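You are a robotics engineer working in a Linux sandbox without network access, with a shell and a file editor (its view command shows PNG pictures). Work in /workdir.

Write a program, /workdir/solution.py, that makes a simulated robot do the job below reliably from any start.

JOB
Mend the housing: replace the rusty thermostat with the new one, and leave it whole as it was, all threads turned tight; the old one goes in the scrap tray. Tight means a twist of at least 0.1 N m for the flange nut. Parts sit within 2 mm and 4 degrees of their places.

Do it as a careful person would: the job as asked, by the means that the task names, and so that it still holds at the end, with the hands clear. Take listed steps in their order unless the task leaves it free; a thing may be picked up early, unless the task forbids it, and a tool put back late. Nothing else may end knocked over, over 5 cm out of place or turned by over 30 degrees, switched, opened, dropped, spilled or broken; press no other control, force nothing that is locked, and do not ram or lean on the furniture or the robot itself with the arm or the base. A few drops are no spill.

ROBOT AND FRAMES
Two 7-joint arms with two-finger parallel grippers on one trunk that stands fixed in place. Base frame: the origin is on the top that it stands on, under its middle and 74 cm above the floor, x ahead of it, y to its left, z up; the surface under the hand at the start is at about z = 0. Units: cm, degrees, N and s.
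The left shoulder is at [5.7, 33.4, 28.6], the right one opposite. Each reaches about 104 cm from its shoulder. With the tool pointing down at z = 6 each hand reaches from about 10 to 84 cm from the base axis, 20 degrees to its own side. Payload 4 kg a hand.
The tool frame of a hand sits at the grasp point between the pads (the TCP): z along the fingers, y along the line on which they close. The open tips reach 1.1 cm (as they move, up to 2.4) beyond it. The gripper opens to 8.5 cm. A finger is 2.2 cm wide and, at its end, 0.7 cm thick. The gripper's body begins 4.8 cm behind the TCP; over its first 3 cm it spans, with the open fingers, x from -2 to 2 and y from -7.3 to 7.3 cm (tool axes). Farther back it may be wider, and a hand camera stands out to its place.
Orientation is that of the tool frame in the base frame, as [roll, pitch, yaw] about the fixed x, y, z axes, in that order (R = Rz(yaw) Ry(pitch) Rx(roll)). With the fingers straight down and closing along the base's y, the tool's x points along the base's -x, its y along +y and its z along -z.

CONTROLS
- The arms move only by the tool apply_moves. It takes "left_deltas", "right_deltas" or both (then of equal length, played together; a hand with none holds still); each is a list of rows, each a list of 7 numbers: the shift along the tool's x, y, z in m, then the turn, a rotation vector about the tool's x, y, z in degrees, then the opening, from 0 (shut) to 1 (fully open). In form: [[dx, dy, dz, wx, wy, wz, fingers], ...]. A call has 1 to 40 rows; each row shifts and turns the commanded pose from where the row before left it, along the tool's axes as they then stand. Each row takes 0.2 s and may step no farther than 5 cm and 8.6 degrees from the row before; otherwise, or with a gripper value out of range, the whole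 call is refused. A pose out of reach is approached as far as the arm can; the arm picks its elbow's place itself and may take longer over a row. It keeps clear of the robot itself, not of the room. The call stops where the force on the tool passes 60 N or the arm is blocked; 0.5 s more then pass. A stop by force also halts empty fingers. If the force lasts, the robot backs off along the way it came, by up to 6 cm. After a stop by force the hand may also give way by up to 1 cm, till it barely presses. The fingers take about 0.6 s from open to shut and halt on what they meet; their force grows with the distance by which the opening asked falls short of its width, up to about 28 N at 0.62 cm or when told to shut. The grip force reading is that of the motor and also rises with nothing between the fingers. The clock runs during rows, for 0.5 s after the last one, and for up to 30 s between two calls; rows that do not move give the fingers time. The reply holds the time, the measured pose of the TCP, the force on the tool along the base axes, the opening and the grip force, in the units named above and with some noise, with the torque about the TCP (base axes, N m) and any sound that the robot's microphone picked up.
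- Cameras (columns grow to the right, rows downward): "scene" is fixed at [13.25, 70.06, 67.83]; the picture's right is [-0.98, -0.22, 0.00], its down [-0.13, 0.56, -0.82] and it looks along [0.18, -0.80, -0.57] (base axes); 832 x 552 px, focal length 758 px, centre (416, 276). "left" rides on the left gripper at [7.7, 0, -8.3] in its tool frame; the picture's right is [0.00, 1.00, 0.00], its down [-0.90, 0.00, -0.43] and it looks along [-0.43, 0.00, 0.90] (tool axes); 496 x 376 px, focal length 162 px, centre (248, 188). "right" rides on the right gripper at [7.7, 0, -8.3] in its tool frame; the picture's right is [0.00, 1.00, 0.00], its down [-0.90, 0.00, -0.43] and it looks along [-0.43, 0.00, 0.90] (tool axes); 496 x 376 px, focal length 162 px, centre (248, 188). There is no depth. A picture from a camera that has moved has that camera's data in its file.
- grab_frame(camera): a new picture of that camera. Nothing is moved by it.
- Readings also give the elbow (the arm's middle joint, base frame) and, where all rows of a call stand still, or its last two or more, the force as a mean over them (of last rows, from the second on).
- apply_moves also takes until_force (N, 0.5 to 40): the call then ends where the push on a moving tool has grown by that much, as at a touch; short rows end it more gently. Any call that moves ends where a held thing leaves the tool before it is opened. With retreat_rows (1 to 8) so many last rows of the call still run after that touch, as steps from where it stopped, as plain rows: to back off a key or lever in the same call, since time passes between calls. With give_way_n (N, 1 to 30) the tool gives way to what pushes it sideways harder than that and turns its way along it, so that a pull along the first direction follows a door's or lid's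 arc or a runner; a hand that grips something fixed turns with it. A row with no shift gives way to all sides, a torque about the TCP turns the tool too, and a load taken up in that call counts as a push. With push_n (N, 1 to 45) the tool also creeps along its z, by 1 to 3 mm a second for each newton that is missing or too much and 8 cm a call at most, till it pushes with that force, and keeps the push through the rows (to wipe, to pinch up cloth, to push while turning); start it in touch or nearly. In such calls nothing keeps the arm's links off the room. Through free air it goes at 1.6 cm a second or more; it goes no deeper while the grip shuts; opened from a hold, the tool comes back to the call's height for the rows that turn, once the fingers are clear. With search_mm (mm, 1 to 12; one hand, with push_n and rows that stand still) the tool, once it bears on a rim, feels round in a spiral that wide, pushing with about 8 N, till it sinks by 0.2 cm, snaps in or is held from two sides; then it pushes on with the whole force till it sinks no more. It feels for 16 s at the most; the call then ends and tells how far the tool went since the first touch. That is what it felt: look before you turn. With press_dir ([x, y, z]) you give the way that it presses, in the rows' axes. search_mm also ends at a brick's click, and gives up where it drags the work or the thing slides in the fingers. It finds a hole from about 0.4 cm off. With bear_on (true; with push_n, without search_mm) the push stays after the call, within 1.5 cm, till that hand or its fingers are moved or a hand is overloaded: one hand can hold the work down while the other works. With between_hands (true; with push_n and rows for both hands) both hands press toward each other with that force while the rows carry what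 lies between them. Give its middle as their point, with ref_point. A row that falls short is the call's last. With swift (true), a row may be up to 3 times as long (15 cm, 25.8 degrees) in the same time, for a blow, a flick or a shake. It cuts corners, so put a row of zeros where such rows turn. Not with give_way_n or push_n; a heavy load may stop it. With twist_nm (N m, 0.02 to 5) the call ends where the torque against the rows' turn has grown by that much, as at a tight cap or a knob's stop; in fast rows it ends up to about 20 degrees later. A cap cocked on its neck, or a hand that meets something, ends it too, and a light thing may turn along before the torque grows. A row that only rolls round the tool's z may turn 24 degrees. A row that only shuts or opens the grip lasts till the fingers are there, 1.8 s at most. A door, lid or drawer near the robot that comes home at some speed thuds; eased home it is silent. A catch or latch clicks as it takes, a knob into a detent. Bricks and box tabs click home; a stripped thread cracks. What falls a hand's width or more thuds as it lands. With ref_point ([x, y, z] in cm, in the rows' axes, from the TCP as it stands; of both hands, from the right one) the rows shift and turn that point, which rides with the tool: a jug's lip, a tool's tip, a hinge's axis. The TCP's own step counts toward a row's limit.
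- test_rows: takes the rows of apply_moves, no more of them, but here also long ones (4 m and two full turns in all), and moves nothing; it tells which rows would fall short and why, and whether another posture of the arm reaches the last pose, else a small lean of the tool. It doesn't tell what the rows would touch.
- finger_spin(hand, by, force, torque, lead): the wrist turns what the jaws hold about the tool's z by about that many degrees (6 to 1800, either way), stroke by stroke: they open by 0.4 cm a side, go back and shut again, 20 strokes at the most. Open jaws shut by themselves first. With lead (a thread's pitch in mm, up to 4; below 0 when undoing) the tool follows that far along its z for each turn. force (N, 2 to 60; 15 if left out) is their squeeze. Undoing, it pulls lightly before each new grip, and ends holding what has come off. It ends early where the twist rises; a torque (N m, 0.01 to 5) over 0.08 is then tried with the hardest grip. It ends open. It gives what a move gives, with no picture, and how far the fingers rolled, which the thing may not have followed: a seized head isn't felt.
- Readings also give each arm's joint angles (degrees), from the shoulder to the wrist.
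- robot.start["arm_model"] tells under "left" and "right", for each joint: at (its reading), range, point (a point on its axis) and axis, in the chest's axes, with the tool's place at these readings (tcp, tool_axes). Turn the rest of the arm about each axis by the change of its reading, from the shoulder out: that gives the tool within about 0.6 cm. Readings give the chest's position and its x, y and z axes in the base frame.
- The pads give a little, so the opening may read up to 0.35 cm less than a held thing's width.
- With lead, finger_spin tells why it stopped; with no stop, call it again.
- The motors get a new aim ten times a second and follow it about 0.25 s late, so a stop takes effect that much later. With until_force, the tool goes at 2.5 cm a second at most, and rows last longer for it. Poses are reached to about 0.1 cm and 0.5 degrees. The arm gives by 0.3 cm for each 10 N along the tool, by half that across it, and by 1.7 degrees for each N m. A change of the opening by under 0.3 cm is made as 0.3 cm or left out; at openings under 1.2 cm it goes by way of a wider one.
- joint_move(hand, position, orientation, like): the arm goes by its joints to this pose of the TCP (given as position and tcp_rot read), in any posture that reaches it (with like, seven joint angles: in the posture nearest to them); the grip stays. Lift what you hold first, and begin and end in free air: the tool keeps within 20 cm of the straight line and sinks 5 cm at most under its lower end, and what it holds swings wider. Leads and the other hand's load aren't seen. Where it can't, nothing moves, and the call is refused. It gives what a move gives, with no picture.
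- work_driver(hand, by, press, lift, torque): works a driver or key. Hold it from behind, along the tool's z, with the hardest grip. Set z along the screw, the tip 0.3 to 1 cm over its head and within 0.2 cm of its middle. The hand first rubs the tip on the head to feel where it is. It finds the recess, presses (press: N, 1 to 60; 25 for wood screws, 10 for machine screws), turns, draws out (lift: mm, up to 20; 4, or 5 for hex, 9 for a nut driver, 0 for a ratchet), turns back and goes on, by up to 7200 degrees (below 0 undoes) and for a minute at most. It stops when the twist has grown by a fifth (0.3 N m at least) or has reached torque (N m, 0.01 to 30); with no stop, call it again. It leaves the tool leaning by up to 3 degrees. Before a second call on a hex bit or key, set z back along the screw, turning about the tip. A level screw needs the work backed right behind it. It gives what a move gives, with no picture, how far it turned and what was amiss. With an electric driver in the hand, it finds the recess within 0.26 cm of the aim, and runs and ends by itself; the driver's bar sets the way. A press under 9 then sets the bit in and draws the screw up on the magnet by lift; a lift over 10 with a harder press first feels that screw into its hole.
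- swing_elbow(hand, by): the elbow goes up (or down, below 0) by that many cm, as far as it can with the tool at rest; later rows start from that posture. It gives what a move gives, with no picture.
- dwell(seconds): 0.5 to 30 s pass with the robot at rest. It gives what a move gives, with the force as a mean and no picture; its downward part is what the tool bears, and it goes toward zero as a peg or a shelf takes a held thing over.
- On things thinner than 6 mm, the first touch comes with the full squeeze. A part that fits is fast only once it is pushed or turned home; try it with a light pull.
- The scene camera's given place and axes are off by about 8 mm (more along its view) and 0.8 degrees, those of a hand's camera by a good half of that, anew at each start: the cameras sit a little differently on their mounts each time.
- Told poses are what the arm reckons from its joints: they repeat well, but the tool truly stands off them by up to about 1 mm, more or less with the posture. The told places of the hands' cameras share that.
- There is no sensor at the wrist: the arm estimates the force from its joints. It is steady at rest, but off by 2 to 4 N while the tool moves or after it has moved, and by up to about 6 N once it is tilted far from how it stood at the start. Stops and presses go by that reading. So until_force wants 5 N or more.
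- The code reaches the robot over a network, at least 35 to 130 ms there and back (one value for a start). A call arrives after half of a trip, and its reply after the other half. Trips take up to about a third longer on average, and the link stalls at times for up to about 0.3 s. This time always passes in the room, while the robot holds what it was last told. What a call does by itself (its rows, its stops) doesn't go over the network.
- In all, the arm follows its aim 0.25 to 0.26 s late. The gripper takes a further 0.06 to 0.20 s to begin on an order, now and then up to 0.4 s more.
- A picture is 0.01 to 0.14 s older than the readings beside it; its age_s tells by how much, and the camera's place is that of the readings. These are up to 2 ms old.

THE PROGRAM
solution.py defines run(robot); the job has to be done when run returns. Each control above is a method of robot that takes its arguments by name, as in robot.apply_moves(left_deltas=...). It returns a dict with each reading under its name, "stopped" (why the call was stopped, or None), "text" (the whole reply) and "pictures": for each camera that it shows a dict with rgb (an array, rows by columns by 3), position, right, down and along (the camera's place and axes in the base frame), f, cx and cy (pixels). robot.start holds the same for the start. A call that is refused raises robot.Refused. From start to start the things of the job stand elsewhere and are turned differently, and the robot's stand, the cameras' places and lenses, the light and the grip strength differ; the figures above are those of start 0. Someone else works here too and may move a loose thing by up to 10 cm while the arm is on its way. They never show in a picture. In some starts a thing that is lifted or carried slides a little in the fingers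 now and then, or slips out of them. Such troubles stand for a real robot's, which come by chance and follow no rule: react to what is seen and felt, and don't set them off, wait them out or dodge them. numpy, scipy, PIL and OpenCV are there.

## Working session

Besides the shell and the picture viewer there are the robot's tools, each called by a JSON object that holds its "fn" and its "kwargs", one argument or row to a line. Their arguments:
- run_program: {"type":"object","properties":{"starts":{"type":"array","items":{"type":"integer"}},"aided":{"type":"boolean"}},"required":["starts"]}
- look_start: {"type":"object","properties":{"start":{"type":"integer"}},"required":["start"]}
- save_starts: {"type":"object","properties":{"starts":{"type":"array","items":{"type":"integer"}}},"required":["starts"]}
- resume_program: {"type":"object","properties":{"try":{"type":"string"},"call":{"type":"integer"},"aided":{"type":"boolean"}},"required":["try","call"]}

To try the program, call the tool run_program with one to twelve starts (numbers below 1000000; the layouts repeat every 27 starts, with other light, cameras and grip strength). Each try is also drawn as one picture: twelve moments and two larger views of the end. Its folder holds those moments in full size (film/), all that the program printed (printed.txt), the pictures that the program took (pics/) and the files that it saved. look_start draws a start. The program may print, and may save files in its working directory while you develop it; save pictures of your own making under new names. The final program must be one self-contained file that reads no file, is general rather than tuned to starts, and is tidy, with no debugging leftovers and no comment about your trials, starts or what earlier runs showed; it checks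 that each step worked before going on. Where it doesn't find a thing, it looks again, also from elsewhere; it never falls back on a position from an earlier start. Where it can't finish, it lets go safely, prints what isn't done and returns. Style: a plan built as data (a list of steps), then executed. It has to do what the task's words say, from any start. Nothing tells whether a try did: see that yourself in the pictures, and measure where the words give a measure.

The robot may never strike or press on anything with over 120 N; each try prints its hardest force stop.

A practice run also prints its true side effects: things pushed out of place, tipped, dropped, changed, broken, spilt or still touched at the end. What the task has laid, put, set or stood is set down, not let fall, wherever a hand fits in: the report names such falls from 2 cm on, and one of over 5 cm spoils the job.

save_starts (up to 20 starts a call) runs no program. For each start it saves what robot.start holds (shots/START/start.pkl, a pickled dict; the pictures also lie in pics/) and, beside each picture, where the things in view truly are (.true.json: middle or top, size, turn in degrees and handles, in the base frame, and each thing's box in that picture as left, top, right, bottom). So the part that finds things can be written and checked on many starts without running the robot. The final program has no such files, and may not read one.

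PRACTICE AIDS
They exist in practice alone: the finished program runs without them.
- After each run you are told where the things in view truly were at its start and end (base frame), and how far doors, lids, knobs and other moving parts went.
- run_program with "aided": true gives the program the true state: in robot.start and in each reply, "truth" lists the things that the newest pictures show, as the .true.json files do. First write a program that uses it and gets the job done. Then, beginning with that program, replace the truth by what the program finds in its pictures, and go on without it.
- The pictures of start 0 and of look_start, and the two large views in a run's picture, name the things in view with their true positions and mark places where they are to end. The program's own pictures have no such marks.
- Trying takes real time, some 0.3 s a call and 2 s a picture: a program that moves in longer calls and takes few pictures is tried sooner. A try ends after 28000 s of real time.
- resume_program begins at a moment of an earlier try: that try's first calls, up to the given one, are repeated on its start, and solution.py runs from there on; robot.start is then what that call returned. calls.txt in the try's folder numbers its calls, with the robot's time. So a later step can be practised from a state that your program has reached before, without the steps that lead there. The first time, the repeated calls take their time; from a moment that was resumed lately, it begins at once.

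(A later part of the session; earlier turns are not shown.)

View /workdir/dev/m_scene_0.png

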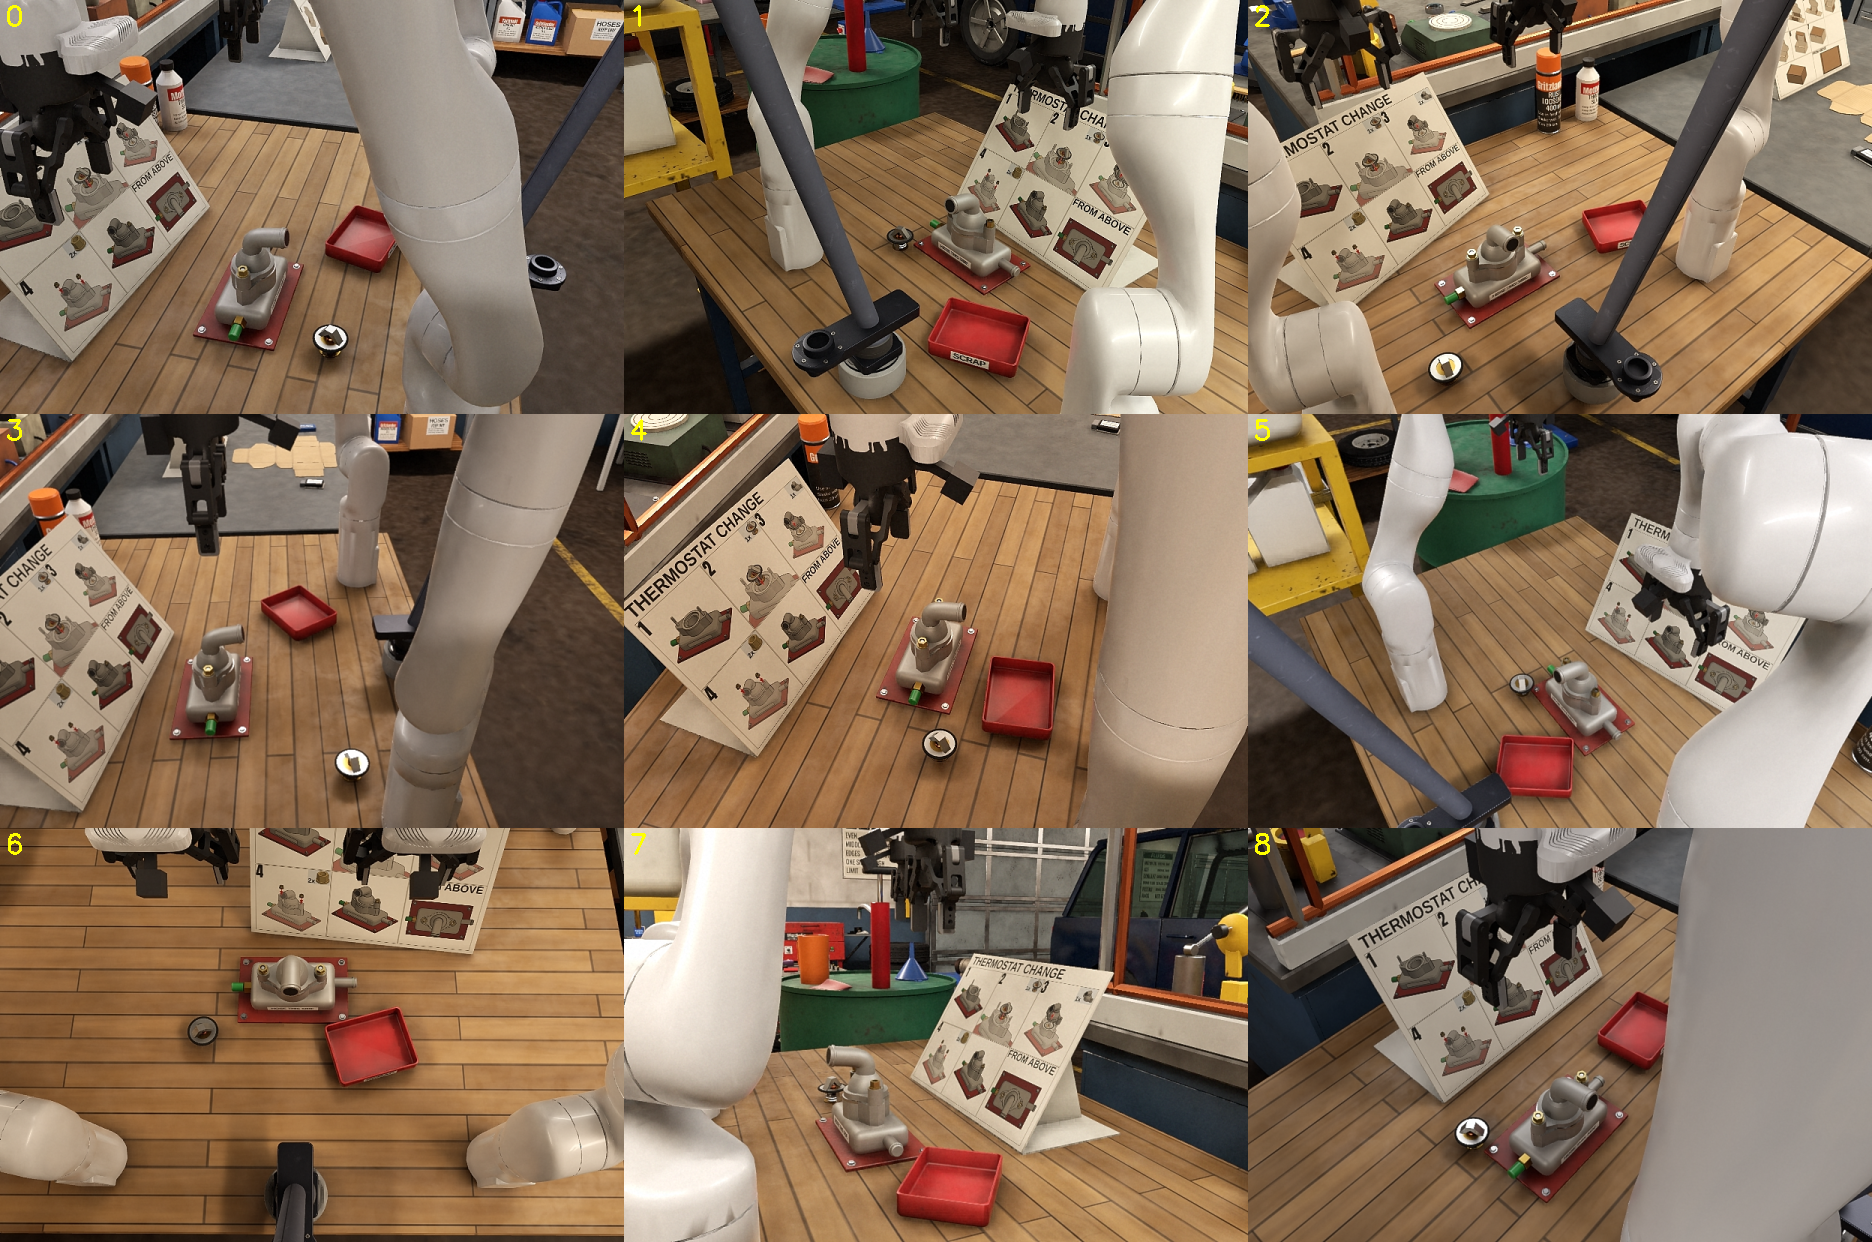

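View /workdir/dev/m_scene_1.png

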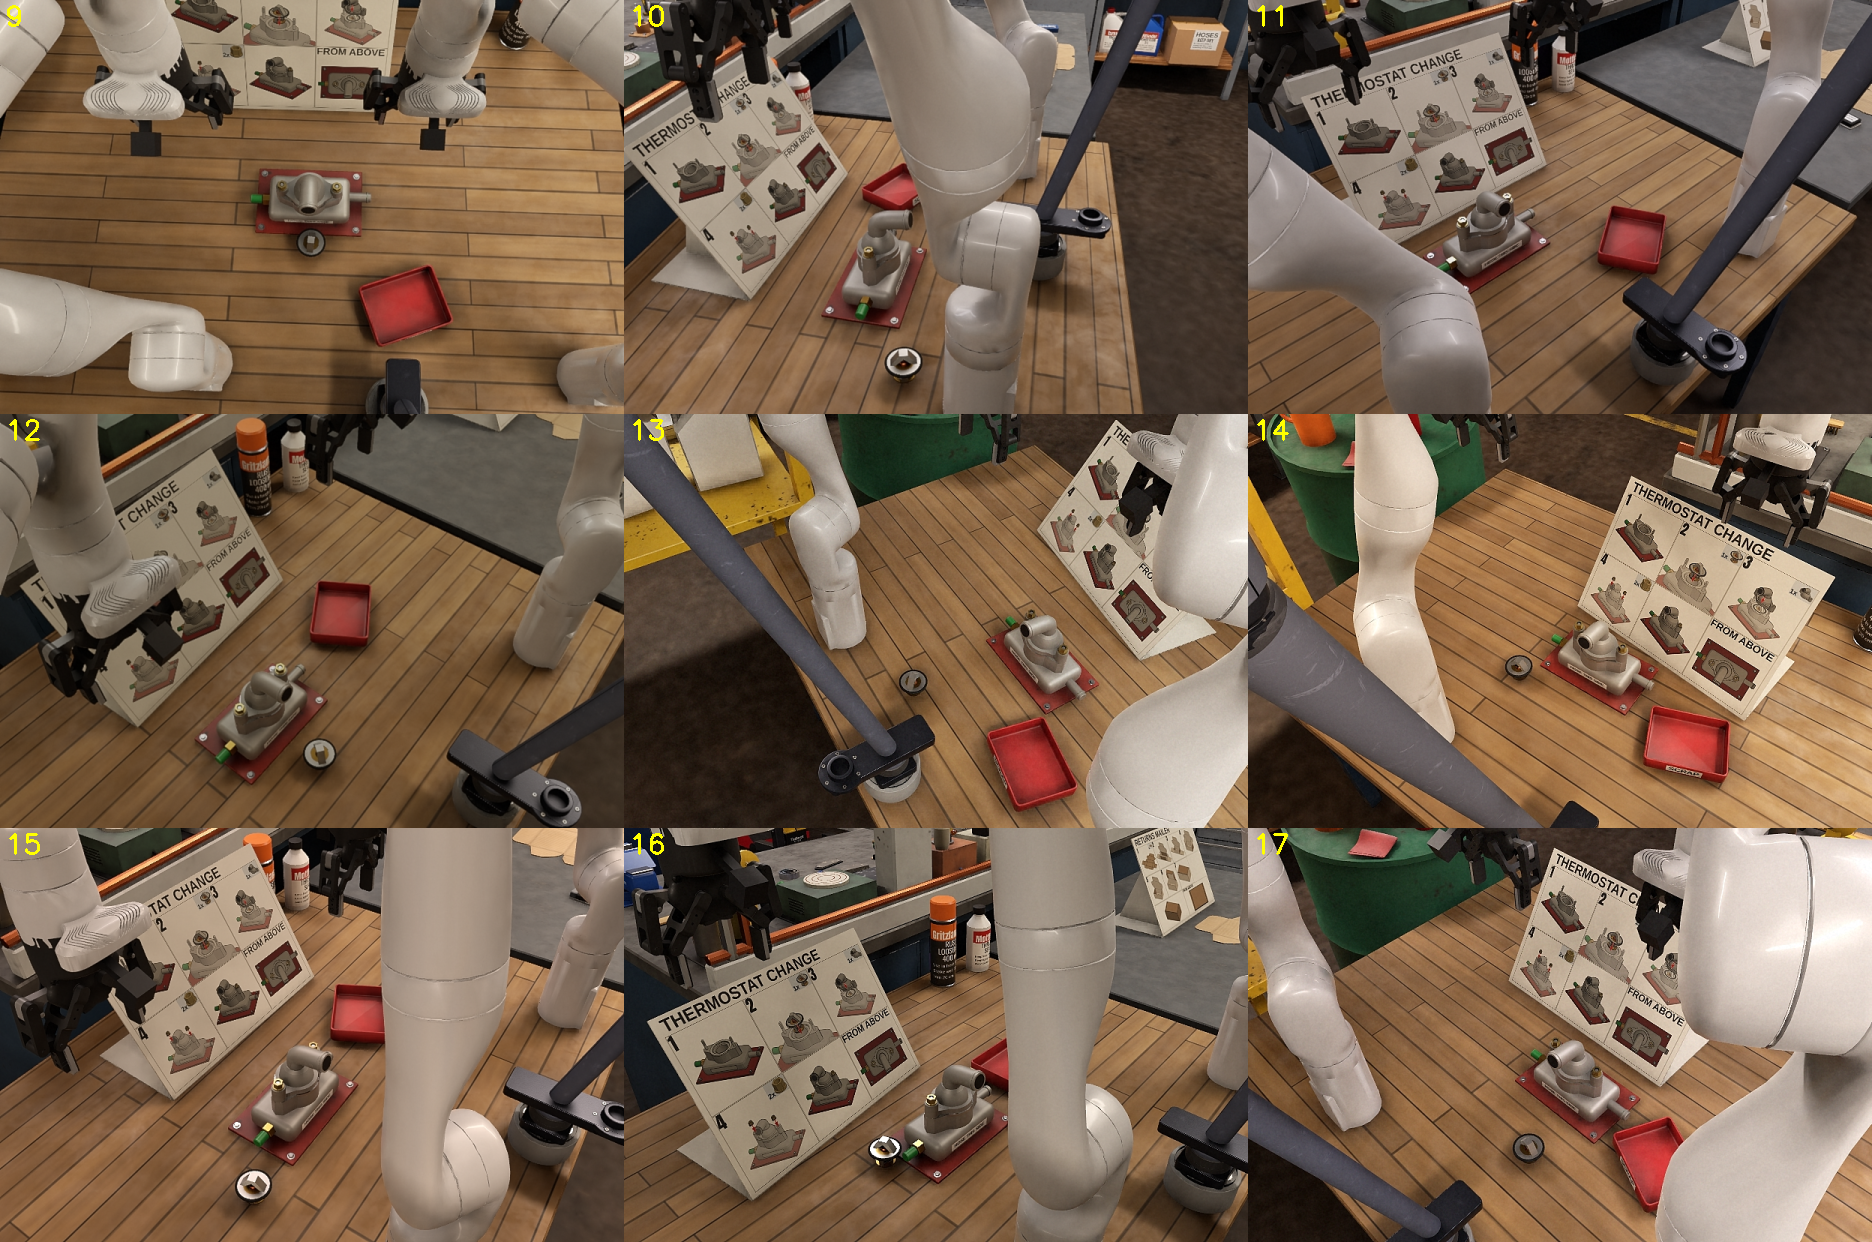

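View /workdir/dev/m_scene_2.png

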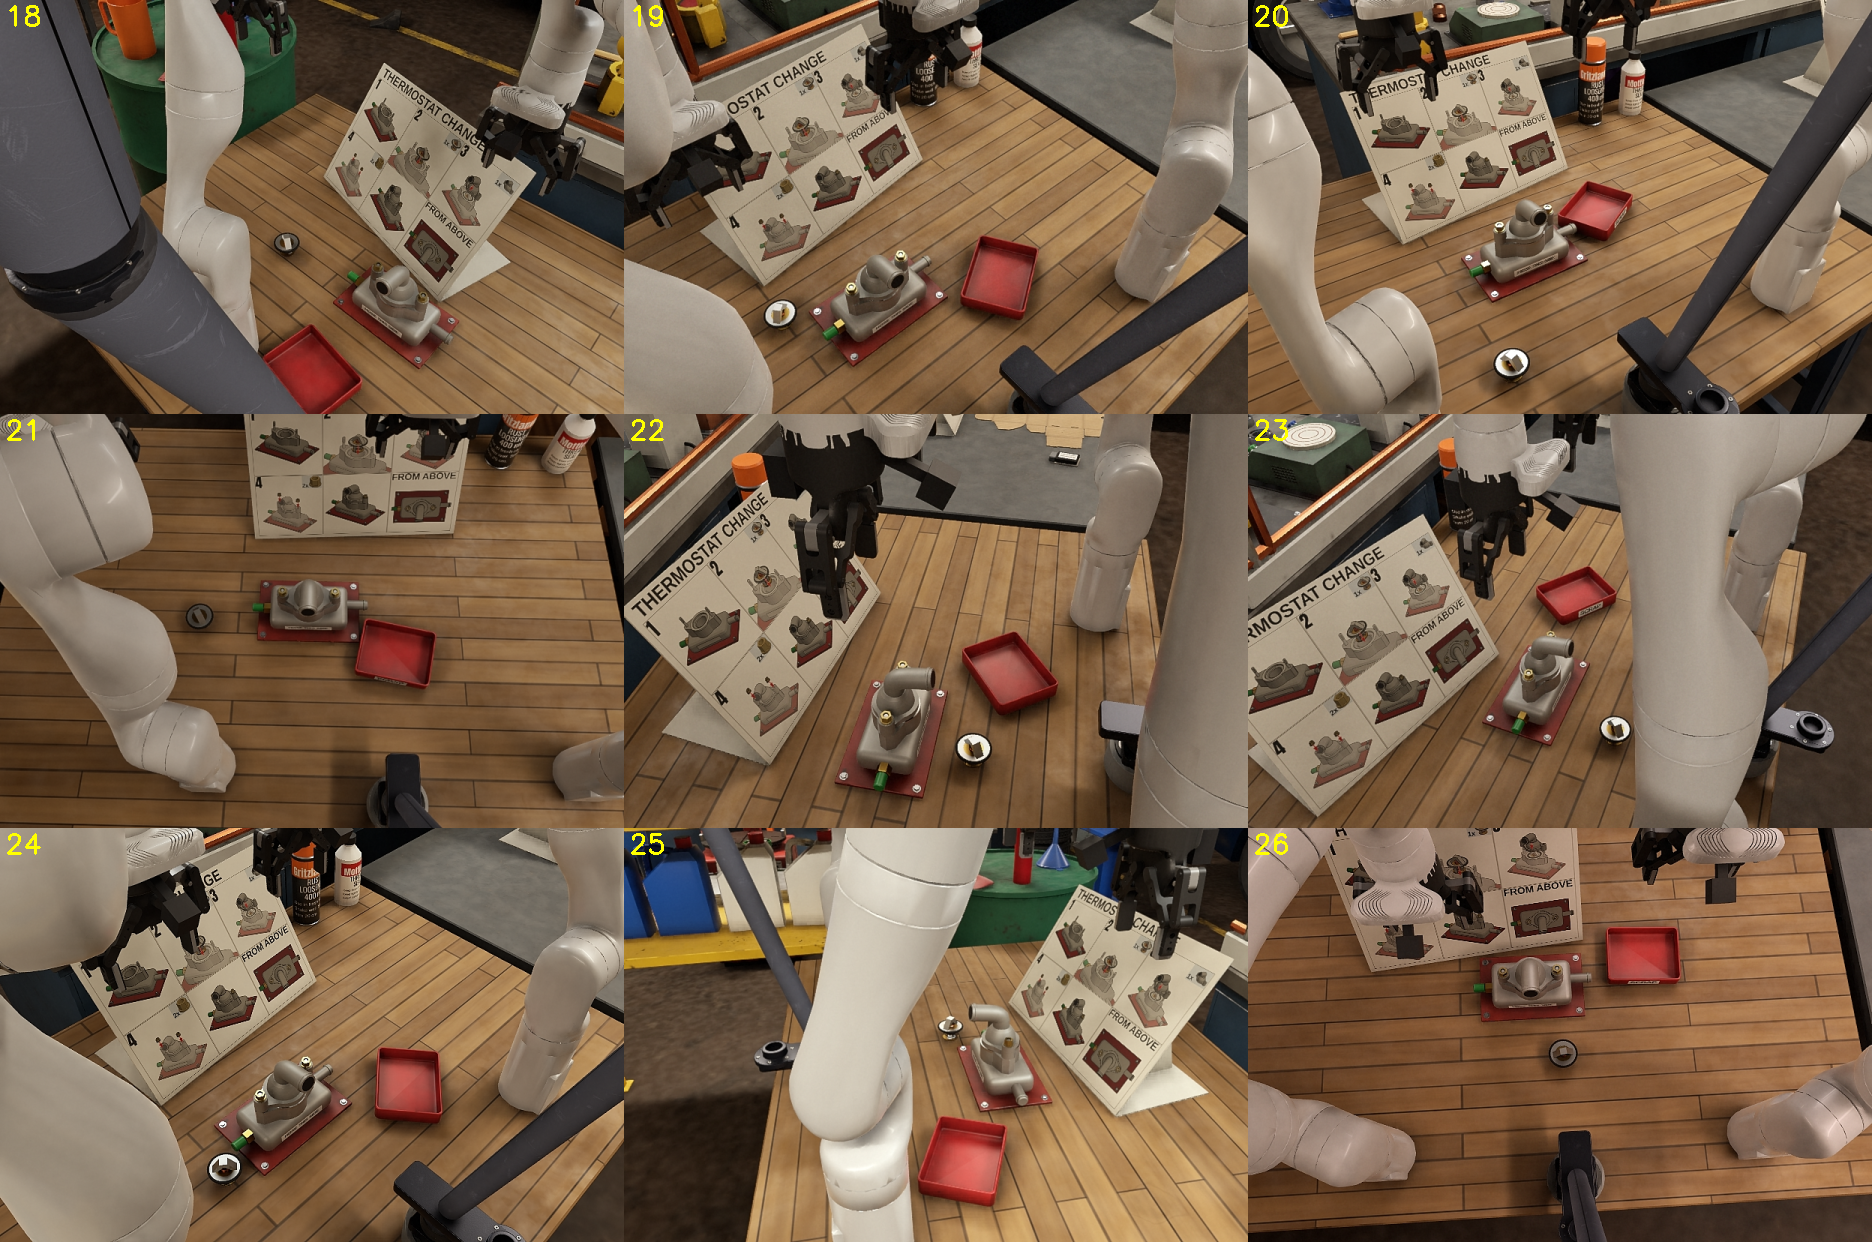

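```bash
cd /workdir; cat > dev/lib0.py <<'E'
import numpy as np, cv2, pickle, os, time
from scipy.spatial.transform import Rotation as Rot

def rpy(r): return Rot.from_euler('xyz', r, degrees=True).as_matrix()
def down(yaw=0.0, tilt=0.0):
    """fingers down; yaw 0 = camera toward the robot; tilt>0 leans the fingers away from the camera"""
    return Rot.from_euler('z', yaw, degrees=True).as_matrix() @ np.diag([-1.,1,-1]) @ Rot.from_euler('y', -tilt, degrees=True).as_matrix()

class Arm:
    def __init__(s, robot, side):
        s.r=robot; s.side=side; s.grip=1.0; s.take(robot.start); s.sync()
    def take(s, rep):
        s.rep=rep
        s.p=np.array(rep[s.side+'_position'],float); s.R=rpy(rep[s.side+'_tcp_rot'])
        s.f=np.array(rep[s.side+'_force']); s.w=rep[s.side+'_gripper_width']; s.t=np.array(rep[s.side+'_wrist_torque'])
    def sync(s): s.cp=s.p.copy(); s.cR=s.R.copy()
    def rows(s,p,R,step=4.0,turn=8.0,grip=None):
        if grip is not None: s.grip=grip
        rv=Rot.from_matrix(s.cR.T@R).as_rotvec(degrees=True)
        n=int(max(1,np.ceil(np.linalg.norm(p-s.cp)/step),np.ceil(np.linalg.norm(rv)/turn)))
        out=[];d=(p-s.cp)/n;Rc=s.cR
        for i in range(n):
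            out.append([*(Rc.T@d/100),*(rv/n),s.grip]); Rc=Rc@Rot.from_rotvec(rv/n,degrees=True).as_matrix()
        return [[float(x) for x in r] for r in out]
    def go(s,p=None,R=None,step=4.0,turn=8.0,grip=None,still=0,**kw):
        p=s.cp if p is None else np.array(p,float); R=s.cR if R is None else R
        rows=s.rows(p,R,step,turn,grip)+[[0,0,0,0,0,0,s.grip]]*still
        for i in range(0,len(rows),40):
            rep=s.r.apply_moves(**{s.side+'_deltas':rows[i:i+40]},**kw); s.take(rep)
            if rep['stopped']: break
        s.cp=p.copy(); s.cR=R.copy()
        if rep['stopped']: s.sync()
        print(s.side,'go',np.round(p,2),'->',s.p,rep[s.side+'_tcp_rot'],'F',s.f,'T',s.t,'w',s.w,rep[s.side+'_grasp_force'],'t',rep['clock'],rep['stopped'],list(rep.get('pictures',{})))
        return rep
    def spin(s,**kw):
        rep=s.r.finger_spin(hand=s.side,**kw); s.take(rep); s.sync(); print('SPIN',kw,'\n',rep['text']); return rep
    def pic(s,cam=None):
        rep=s.r.grab_frame(camera=cam or s.side); return rep
E
cat > dev/e1.py <<'E'
def run(robot):
    print(os.getcwd(), os.listdir('.'), [a for a in dir(robot) if not a.startswith('_')])
    L=Arm(robot,'left'); R=Arm(robot,'right')
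    print(robot.start.get('truth'))
    rep=R.go([35,-35,30],down())
    print(rep['text']); print(rep.keys())
    out=[]
    def shot():
        rep=L.pic(); out.append({k:v for k,v in rep.items()})
        return rep
    L.go([48,6,32],down(0,25)); rep=shot(); print(rep['text'])
    L.go([48,6,24],down(0,35)); shot()
    L.go([36,6,22],down(0)); shot()
    L.go([36,12,20],down(0)); shot()
    L.go([36,11,20],down(-45)); shot()
    L.go([36,11,16],down(-90)); shot()
    L.go([36,14,14],down(-90,25)); shot()
    L.go([36,14,22],down(-90,0))
    L.go([21.8,13.7,22],down(-90,0)); shot()
    L.go([21.8,13.7,8],down(-90,0)); shot()
    L.go([21.8,16.7,8],down(-90,35)); shot()
    L.go([21.8,16.7,25],down(0,0)); shot()
    pickle.dump(out,open('e1.pkl','wb'))
E
cat dev/lib0.py dev/e1.py > solution.py
```

```text
(no output)
```

{"fn": "run_program", "kwargs": {
  "starts": [0],
  "aided": true
}}

```text
start 0: the program ran to its end; ended at 23 s after 24 calls; force stops 0; side effects: none; picture: runs/004_start0/film.png
truly, at the start (base frame, cm): new thermostat middle [21.8, 13.7, 2.3], turned 158.0 degrees; water outlet middle [34.8, 6.0, 11.5], turned -90.0 degrees; flange nut middle [36.0, 10.8, 10.5], turned -90.0 degrees; flange nut middle [36.0, 1.2, 10.5], turned -90.0 degrees; scrap tray top [20.0, -13.0, 0.4], turned -105.0 degrees; leaflet middle [64.9, 2.7, 13.3], turned -98.0 degrees; scrap tray middle [20.0, -13.0, 1.5], turned -105.0 degrees; rust loosener can middle [75.2, -36.0, 11.0], turned -95.0 degrees
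truly, at the end (base frame, cm): new thermostat middle [21.8, 13.7, 2.3], turned 158.0 degrees; water outlet middle [34.8, 6.0, 11.5], turned -90.0 degrees; flange nut middle [36.0, 10.8, 10.5], turned -90.0 degrees; flange nut middle [36.0, 1.2, 10.5], turned -90.0 degrees; scrap tray top [20.0, -13.0, 0.4], turned -105.0 degrees; scrap tray middle [20.0, -13.0, 1.5], turned -105.0 degrees; rust loosener can middle [75.2, -36.0, 11.0], turned -95.0 degrees; leaflet middle [64.9, 2.7, 13.3], turned -98.0 degrees
w: [16.5, 42.41, 68.21]
right_position: [35.04, -34.95, 29.98]
right_tcp_rot: [179.9, 0.1, -179.9]
right_force: [0.2, 1.0, -1.2]
right_wrist_torque: [-0.14, -0.14, 0.19]
right_gripper_width: 8.52
right_grasp_force: 0.1
right_joint angles: [-86.4, 7.8, -88.7, 107.6, 8.1, 72.3, 175.4]
right_elbow: [5.2, -38.1, 70.39]
right joints allow a turn about the tool's z of: [360.0, -70.0]
chest position: [-0.0, -0.0, 28.56]
chest axes: [[1.0, 0.0, 0.0], [0.0, 1.0, 0.0], [0.0, 0.0, 1.0]]
dict_keys(['stopped', 'text', 'clock', 'left_position', 'left_tcp_rot', 'left_force', 'left_wrist_torque', 'left_gripper_width', 'left_grasp_force', 'left_joint angles', 'left_elbow', 'right_position', 'right_tcp_rot', 'right_force', 'right_wrist_torque', 'right_gripper_width', 'right_grasp_force', 'right_joint angles', 'right_elbow', "right joints allow a turn about the tool's z of", 'chest position', 'chest axes', 'truth', 'pictures'])
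left go [48.  6. 32.] -> [47.97  5.93 32.01] [-179.9, 24.7, -179.9] F [0.9 1.4 2.4] T [-0.2   0.38  0.  ] w 8.52 0.0 t 5.1 None []
taken
left go [48.  6. 24.] -> [47.97  5.89 24.04] [180.0, 35.0, -179.8] F [-1.2  1.5  3.1] T [-0.04  0.17  0.04] w 8.52 0.1 t 6.3 None []
left go [36.  6. 22.] -> [35.98  6.   22.02] [-179.8, 0.2, -179.9] F [1.5 1.6 2.4] T [-0.17  0.31  0.  ] w 8.52 0.0 t 7.9 None []
left go [36. 12. 20.] -> [35.92 11.98 19.95] [-179.8, 0.1, 180.0] F [2.4 1.4 3. ] T [-0.09  0.34 -0.1 ] w 8.52 0.0 t 9.0 None []
left go [36. 11. 20.] -> [35.95 11.   20.02] [-180.0, 0.0, 134.8] F [ 1.9 -0.5  1.9] T [0.16 0.35 0.05] w 8.52 0.1 t 10.9 None []
left go [36. 11. 16.] -> [35.93 10.96 15.96] [179.8, 0.2, 89.7] F [-0.2  2.3  3.5] T [-0.12  0.    0.14] w 8.52 0.1 t 12.8 None []
left go [36. 14. 14.] -> [35.96 14.03 14.01] [179.8, 25.1, 90.1] F [1.9 0.4 1.7] T [ 0.08  0.27 -0.16] w 8.52 0.0 t 14.2 None []
left go [36. 14. 22.] -> [36.01 13.97 22.02] [180.0, 0.2, 90.2] F [1.2 1.4 1.9] T [-0.19  0.08 -0.12] w 8.52 0.1 t 15.7 None []
left go [21.8 13.7 22. ] -> [21.77 13.79 21.9 ] [179.4, -0.1, 90.1] F [0.4 0.8 1.1] T [-0.02 -0.03 -0.06] w 8.52 0.1 t 17.1 None []
left go [21.8 13.7  8. ] -> [21.68 13.71  7.9 ] [-179.9, -0.1, 90.1] F [1.  0.8 2.7] T [-0.1   0.26  0.06] w 8.52 0.2 t 18.5 None []
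left go [21.8 16.7  8. ] -> [21.91 14.42  8.02] [-179.8, 8.4, 90.1] F [2.1 0.3 3.2] T [ 0.09  0.21 -0.23] w 8.52 0.1 t 19.8 None []
left go [21.8 16.7 25. ] -> [21.85  6.81 23.31] [153.6, -0.3, 179.8] F [1.6 1.9 1.2] T [-0.21  0.4   0.08] w 8.52 0.1 t 22.9 None []
```

```bash
cd /workdir; ls . runs/004_start0 runs/004_start0/*/; head -c 3500 runs/004_start0/printed.txt; cat runs/004_start0/calls.txt
```

```text
.:
dev
pics
runs
shots
solution.py
start0
tab.py

runs/004_start0:
calls.txt
e1.pkl
film
film.png
pics
printed.txt
solution.py

runs/004_start0/film/:
00_0s.png
01_0s.png
02_5s.png
03_5s.png
04_11s.png
05_11s.png
06_17s.png
07_17s.png
08_23s.png
09_23s.png
10_23s.png
11_23s.png

runs/004_start0/pics/:
000_left.json
000_left.png
000_right.json
000_right.png
000_scene.json
000_scene.png
004_left.json
004_left.png
006_left.json
006_left.png
008_left.json
008_left.png
010_left.json
010_left.png
013_left.json
013_left.png
015_left.json
015_left.png
017_left.json
017_left.png
021_left.json
021_left.png
023_left.json
023_left.png
025_left.json
025_left.png
028_left.json
028_left.png
/workdir/runs/004_start0 ['.link', 'solution.py', 'printed.txt', 'pics'] ['Refused', 'start']
[{'name': 'new thermostat', 'centre': [21.8, 13.7, 2.3], 'size': [5.4, 5.4, 4.6], 'yaw': 158.0, 'tilt': 0, 'foot_top_z': [0.0, 4.6]}, {'name': 'water outlet', 'centre': [34.8, 6.0, 11.5], 'size': [11.8, 9.3, 8.1], 'yaw': -90.0, 'tilt': 0, 'foot_top_z': [7.5, 15.6]}, {'name': 'flange nut', 'centre': [36.0, 10.8, 10.5], 'size': [1.7, 1.7, 1.1], 'yaw': -90.0, 'tilt': 0, 'foot_top_z': [9.9, 11.0]}, {'name': 'flange nut', 'centre': [36.0, 1.2, 10.5], 'size': [1.7, 1.7, 1.1], 'yaw': -90.0, 'tilt': 0, 'foot_top_z': [9.9, 11.0]}, {'name': 'scrap tray', 'top': [20.0, -13.0, 0.4], 'size': [13.0, 10.0], 'yaw':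 -105.0}, {'name': 'leaflet', 'centre': [64.9, 2.7, 13.3], 'size': [42.0, 19.3, 26.5], 'yaw': -98.0, 'tilt': 0, 'foot_top_z': [0.0, 26.5]}, {'name': 'scrap tray', 'centre': [20.0, -13.0, 1.5], 'size': [14.0, 11.0, 3.0], 'yaw': -105.0, 'tilt': 0, 'foot_top_z': [0.0, 3.0]}, {'name': 'rust loosener can', 'centre': [75.2, -36.0, 11.0], 'size': [6.6, 6.6, 22.0], 'yaw': -95.0, 'tilt': 0, 'foot_top_z': [0.0, 22.0]}]
right go [ 35. -35.  30.] -> [ 35.04 -34.95  29.98] [179.9, 0.1, -179.9] F [ 0.2  1.  -1.2] T [-0.14 -0.14  0.19] w 8.52 0.1 t 3.0 None []
clock: 3.0
left_position: [45.4, 29.94, 36.41]
left_tcp_rot: [-179.9, 0.0, -180.0]
left_force: [0.6, 0.0, 1.0]
left_wrist_torque: [-0.02, 0.17, -0.07]
left_gripper_width: 8.52
left_grasp_force: 0.0
left_joint angles: [-38.2, 20.3, -61.2, 82.0, 17.6, 88.0, 157.9]
left_elbow: [16.5, 42.41, 68.21]
right_position: [35.04, -34.95, 29.98]
right_tcp_rot: [179.9, 0.1, -179.9]
right_force: [0.2, 1.0, -1.2]
right_wrist_torque: [-0.14, -0.14, 0.19]
right_gripper_width: 8.52
right_grasp_force: 0.1
right_joint angles: [-86.4, 7.8, -88.7, 107.6, 8.1, 72.3, 175.4]
right_elbow: [5.2, -38.1, 70.39]
right joints allow a turn about the tool's z of: [360.0, -70.0]
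chest position: [-0.0, -0.0, 28.56]
chest axes: [[1.0, 0.0, 0.0], [0.0, 1.0, 0.0], [0.0, 0.0, 1.0]]
dict_keys(['stopped', 'text', 'clock', 'left_position', 'left_tcp_rot', 'left_force', 'left_wrist_torque', 'left_gripper_width', 'left_grasp_force', 'left_joint angles', 'left_elbow', 'right_position', 'right_tcp_rot', 'right_force', 'right_wrist_torque', 'right_gripper_width', 'right_grasp_force', 'right_joint angles', 'right_elbow', "right joints allow a turn about the tool's z of", 'chest position', 'chest axes', 'truth', 'pictures'])
left go [48.  6. 32.] -> [47.97  5.93 32.01] [-179.9, 24.7, -179.9] F [0.9 1.4 2.4] T [-0.2   0.38  0.  ] w 8.52 0.0 t 5.1 None []
taken
left go [48.  6. 24.] -> [47.97  5.89 24.04] [180.0, 35.0, -179.8] F [-1.2  1.5  3.1] T [-0.04  0.17  0.04] w 8.52 0.1 t 6.3 None []
left go [36.  6. 22.] -> [35.98  6.   22.02] [-179.8, 0.2, -179.9] F [1.5 1.6 2.4] T [-0.17  0.31  0.  ] w 8.52 0.0 t 7.9 None []
left go [36. 12. 20.] -> [35.92 11.98 19.95] [-179.8, 0.1, 180.0] F [2.4 1.4 3. ] T [-0.09  0.34 -0.1 ] w 8.52 0.0 t 9.0 None []
left go [36. 11. 20.] -> [35.95 11.   20.02] [-180.0, 0.0, 134.8] F [ 1.9 -0.5  1.9] T [0.16 0.35 0.05] w 8.52 0.1 t 10.9 None []
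left go [36. 11. 16.] -> [35.93 10.96 15.96] [179.8, 0.2, 89.7] F [-0.2  2.3  3.5] T [-0.12  0.    0.14] w 8.52 0.1 t 12.8 None []
left go [36. 14. 14.] -> [35.96 14.03 14.01] [179.8, 25.1, 90.1] F [1.9 0.4 1.7] T [ 0.08  0.27 -0.16] w 8.52 0.0 t 14.2 None []
left go [36. 14. 22.] -> [36.01 13.97 22.02] [180.0, 0.2, 90.2] F [1.2 1.4 1.9] T [-0.19  0.08 -0.12] w 8.52 0.1 t 15.7 None []
left g1 3.0 s apply_moves
2 5.1 s apply_moves
3 5.2 s grab_frame
4 6.3 s apply_moves
5 6.3 s grab_frame
6 7.9 s apply_moves
7 8.0 s grab_frame
8 9.0 s apply_moves
9 9.1 s grab_frame
10 10.9 s apply_moves
11 11.0 s grab_frame
12 12.8 s apply_moves
13 12.8 s grab_frame
14 14.2 s apply_moves
15 14.3 s grab_frame
16 15.7 s apply_moves
17 17.1 s apply_moves
18 17.1 s grab_frame
19 18.5 s apply_moves
20 18.6 s grab_frame
21 19.8 s apply_moves
22 19.9 s grab_frame
23 22.9 s apply_moves
24 23.0 s grab_frame
```

```bash
cd /workdir; cat > dev/sheet.py <<'E'
import sys,cv2,numpy as np,glob,os
def sheet(files,out,cols=3,scale=1.0,crop=None):
    ims=[]
    for f in files:
        im=cv2.imread(f)
        if crop: im=im[crop[1]:crop[3],crop[0]:crop[2]]
        im=cv2.resize(im,None,fx=scale,fy=scale,interpolation=cv2.INTER_CUBIC if scale>1 else cv2.INTER_AREA)
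        cv2.putText(im,os.path.basename(f)[:-4],(4,16),0,0.5,(0,255,255),1)
        ims.append(im)
    h=max(i.shape[0] for i in ims); w=max(i.shape[1] for i in ims)
    ims=[cv2.copyMakeBorder(i,0,h-i.shape[0],0,w-i.shape[1],0) for i in ims]
    while len(ims)%cols: ims.append(np.zeros_like(ims[0]))
    cv2.imwrite(out,np.vstack([np.hstack(ims[i:i+cols]) for i in range(0,len(ims),cols)]))
if __name__=='__main__':
    a=sys.argv
    crop=None
    if a[4]!='-': crop=[int(x) for x in a[4].split(',')]
    sheet(a[5:],a[1],int(a[2]),float(a[3]),crop)
E
P=runs/004_start0/pics; python3 dev/sheet.py dev/s1.png 2 2 - $P/004_left.png $P/006_left.png;  python3 dev/sheet.py dev/s2.png 3 1.3 - $P/008_left.png $P/010_left.png $P/013_left.png $P/015_left.png $P/017_left.png $P/021_left.png $P/023_left.png $P/025_left.png $P/028_left.png
```

```text
(no output)
```

View /workdir/dev/s1.png

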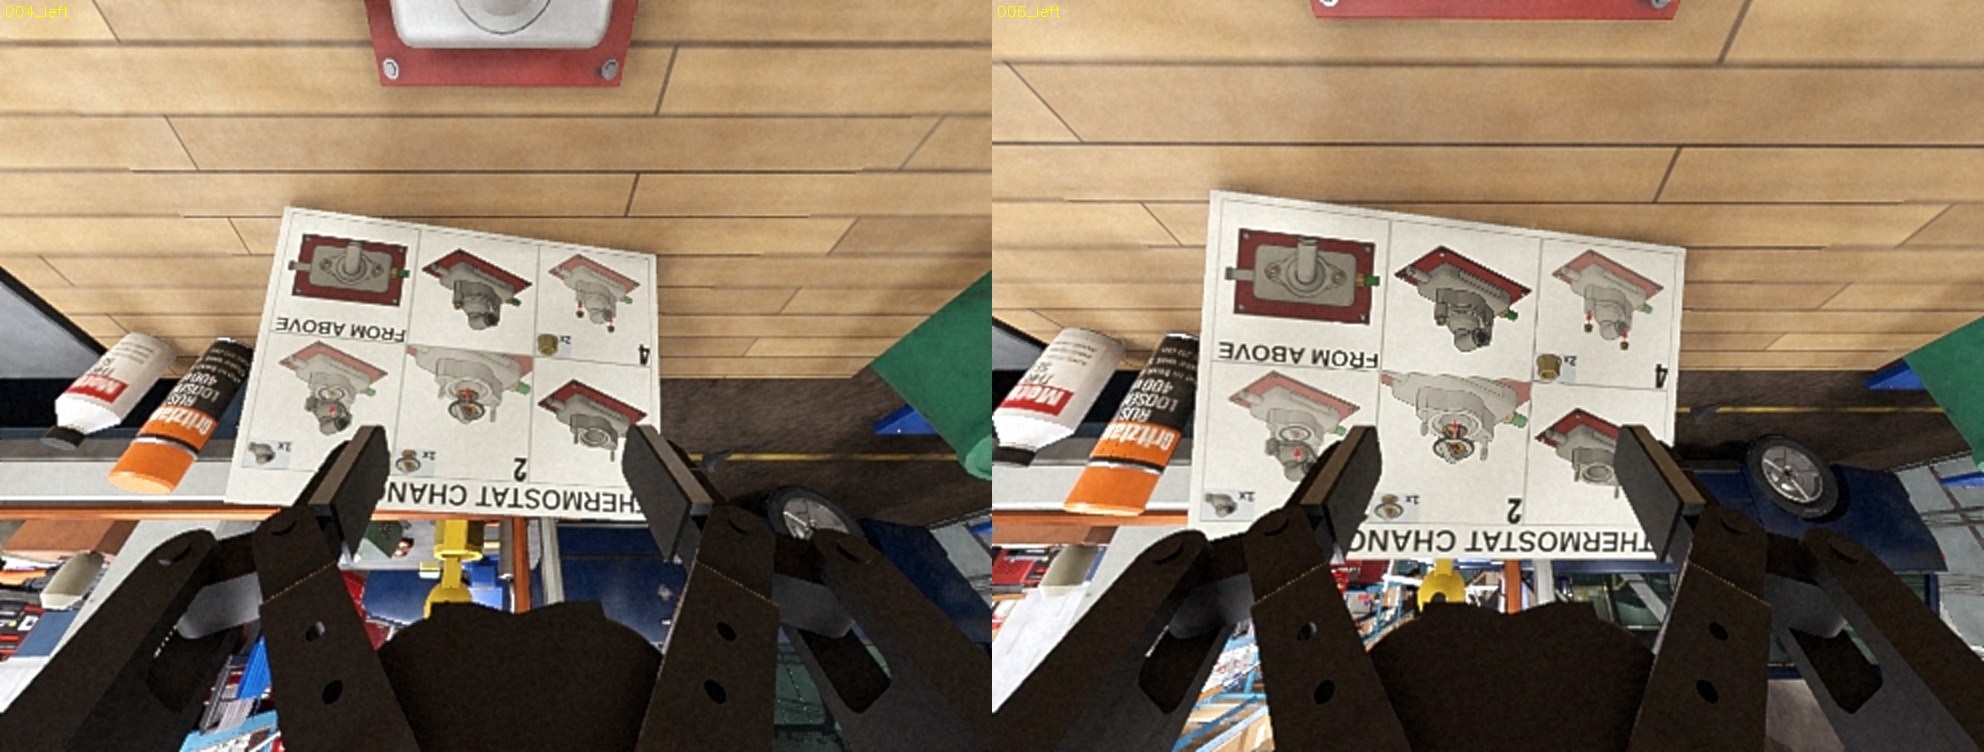

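View /workdir/dev/s2.png

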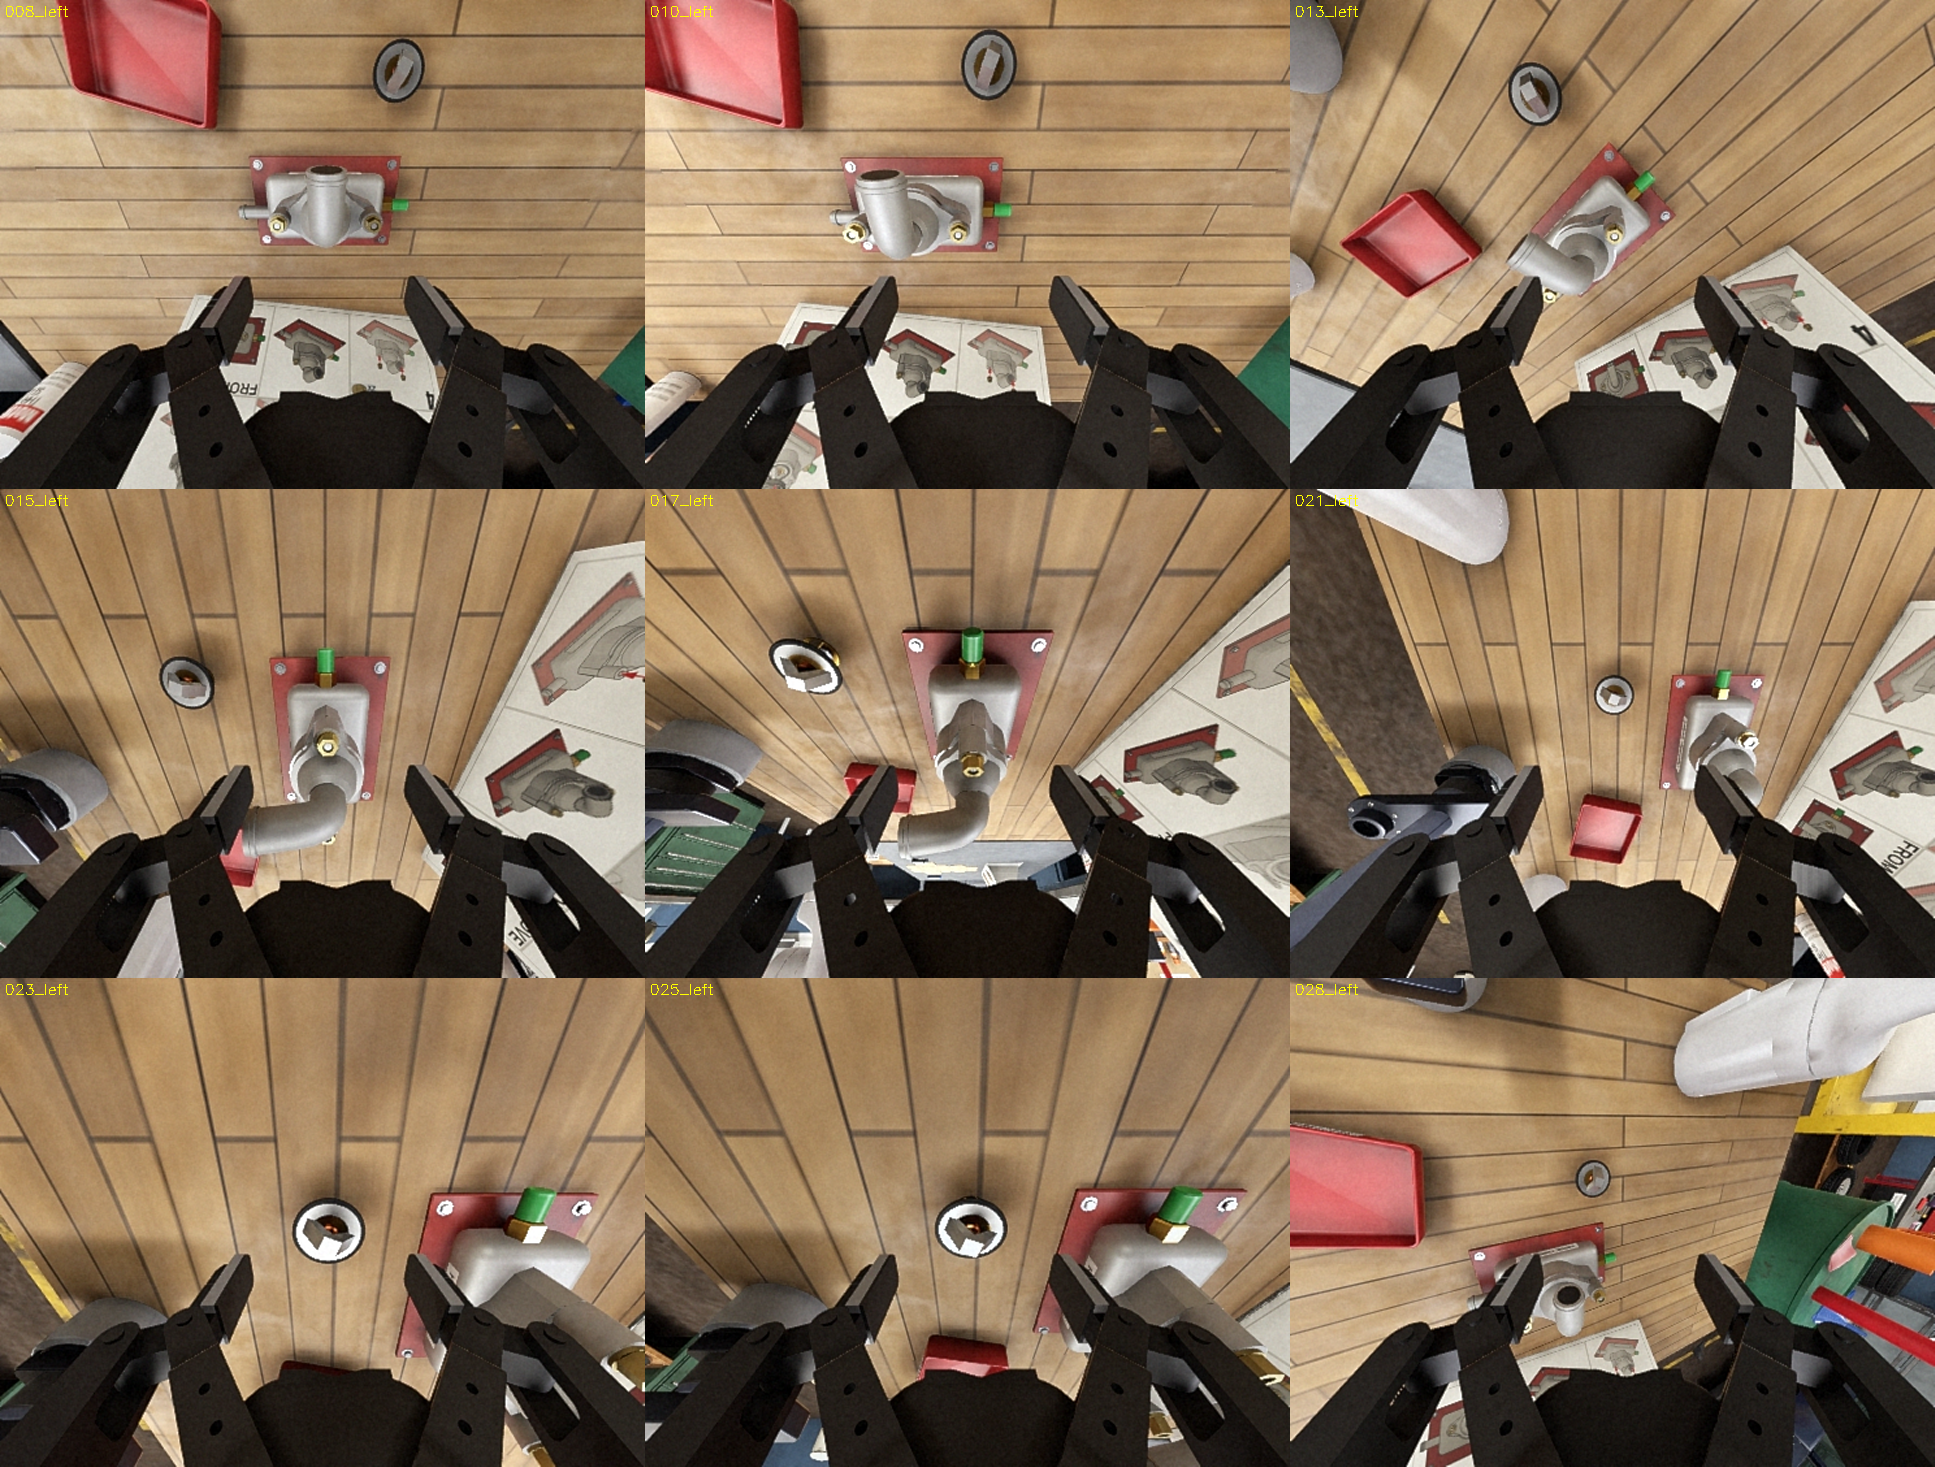

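```bash
cd /workdir; cat >> dev/lib0.py <<'E'
def tr(rep,*names):
    for t in rep.get('truth') or []:
        if 'centre' in t and any(n in t['name'] for n in names): print('   T',t['name'],t['centre'],t['yaw'],t['tilt'],t['size'],t['foot_top_z'])
def short(rep,side):
    other='right' if side=='left' else 'left'
    return ' | '.join(l for l in rep['text'].split('\n') if not l.startswith((other,'chest')) and 'elbow' not in l)
E
sed -i "s/print('SPIN',kw,'\\\\n',rep\['text'\])/print('SPIN',kw,short(rep,s.side))/" dev/lib0.py; grep -n SPIN dev/lib0.py
cat > dev/e2.py <<'E'
def run(robot):
    L=Arm(robot,'left'); R=Arm(robot,'right')
    R.go([36,-22,30],down())
    L.go([36,10.8,22],down(-90),grip=0.35); print(short(L.rep,'left'))
    L.go([36,10.8,15],down(-90)); tr(L.pic(),'nut')
    L.go([36,10.8,12.5],down(-90),step=1); tr(L.pic(),'nut'); L.pic('scene')
    L.go(grip=0.0); print(short(L.rep,'left')); tr(L.pic(),'nut'); L.pic('scene')
    for i in range(3):
        L.spin(by=-120,lead=-1.25,force=30); tr(L.pic(),'nut')
    L.pic('scene')
    for i in range(2):
        L.spin(by=-720,lead=-1.25,force=30); tr(L.pic(),'nut')
        if L.w<1.6: break
    L.pic('scene')
E
cat dev/lib0.py dev/e2.py > solution.py
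```

```text
36:        rep=s.r.finger_spin(hand=s.side,**kw); s.take(rep); s.sync(); print('SPIN',kw,short(rep,s.side)); return rep
```

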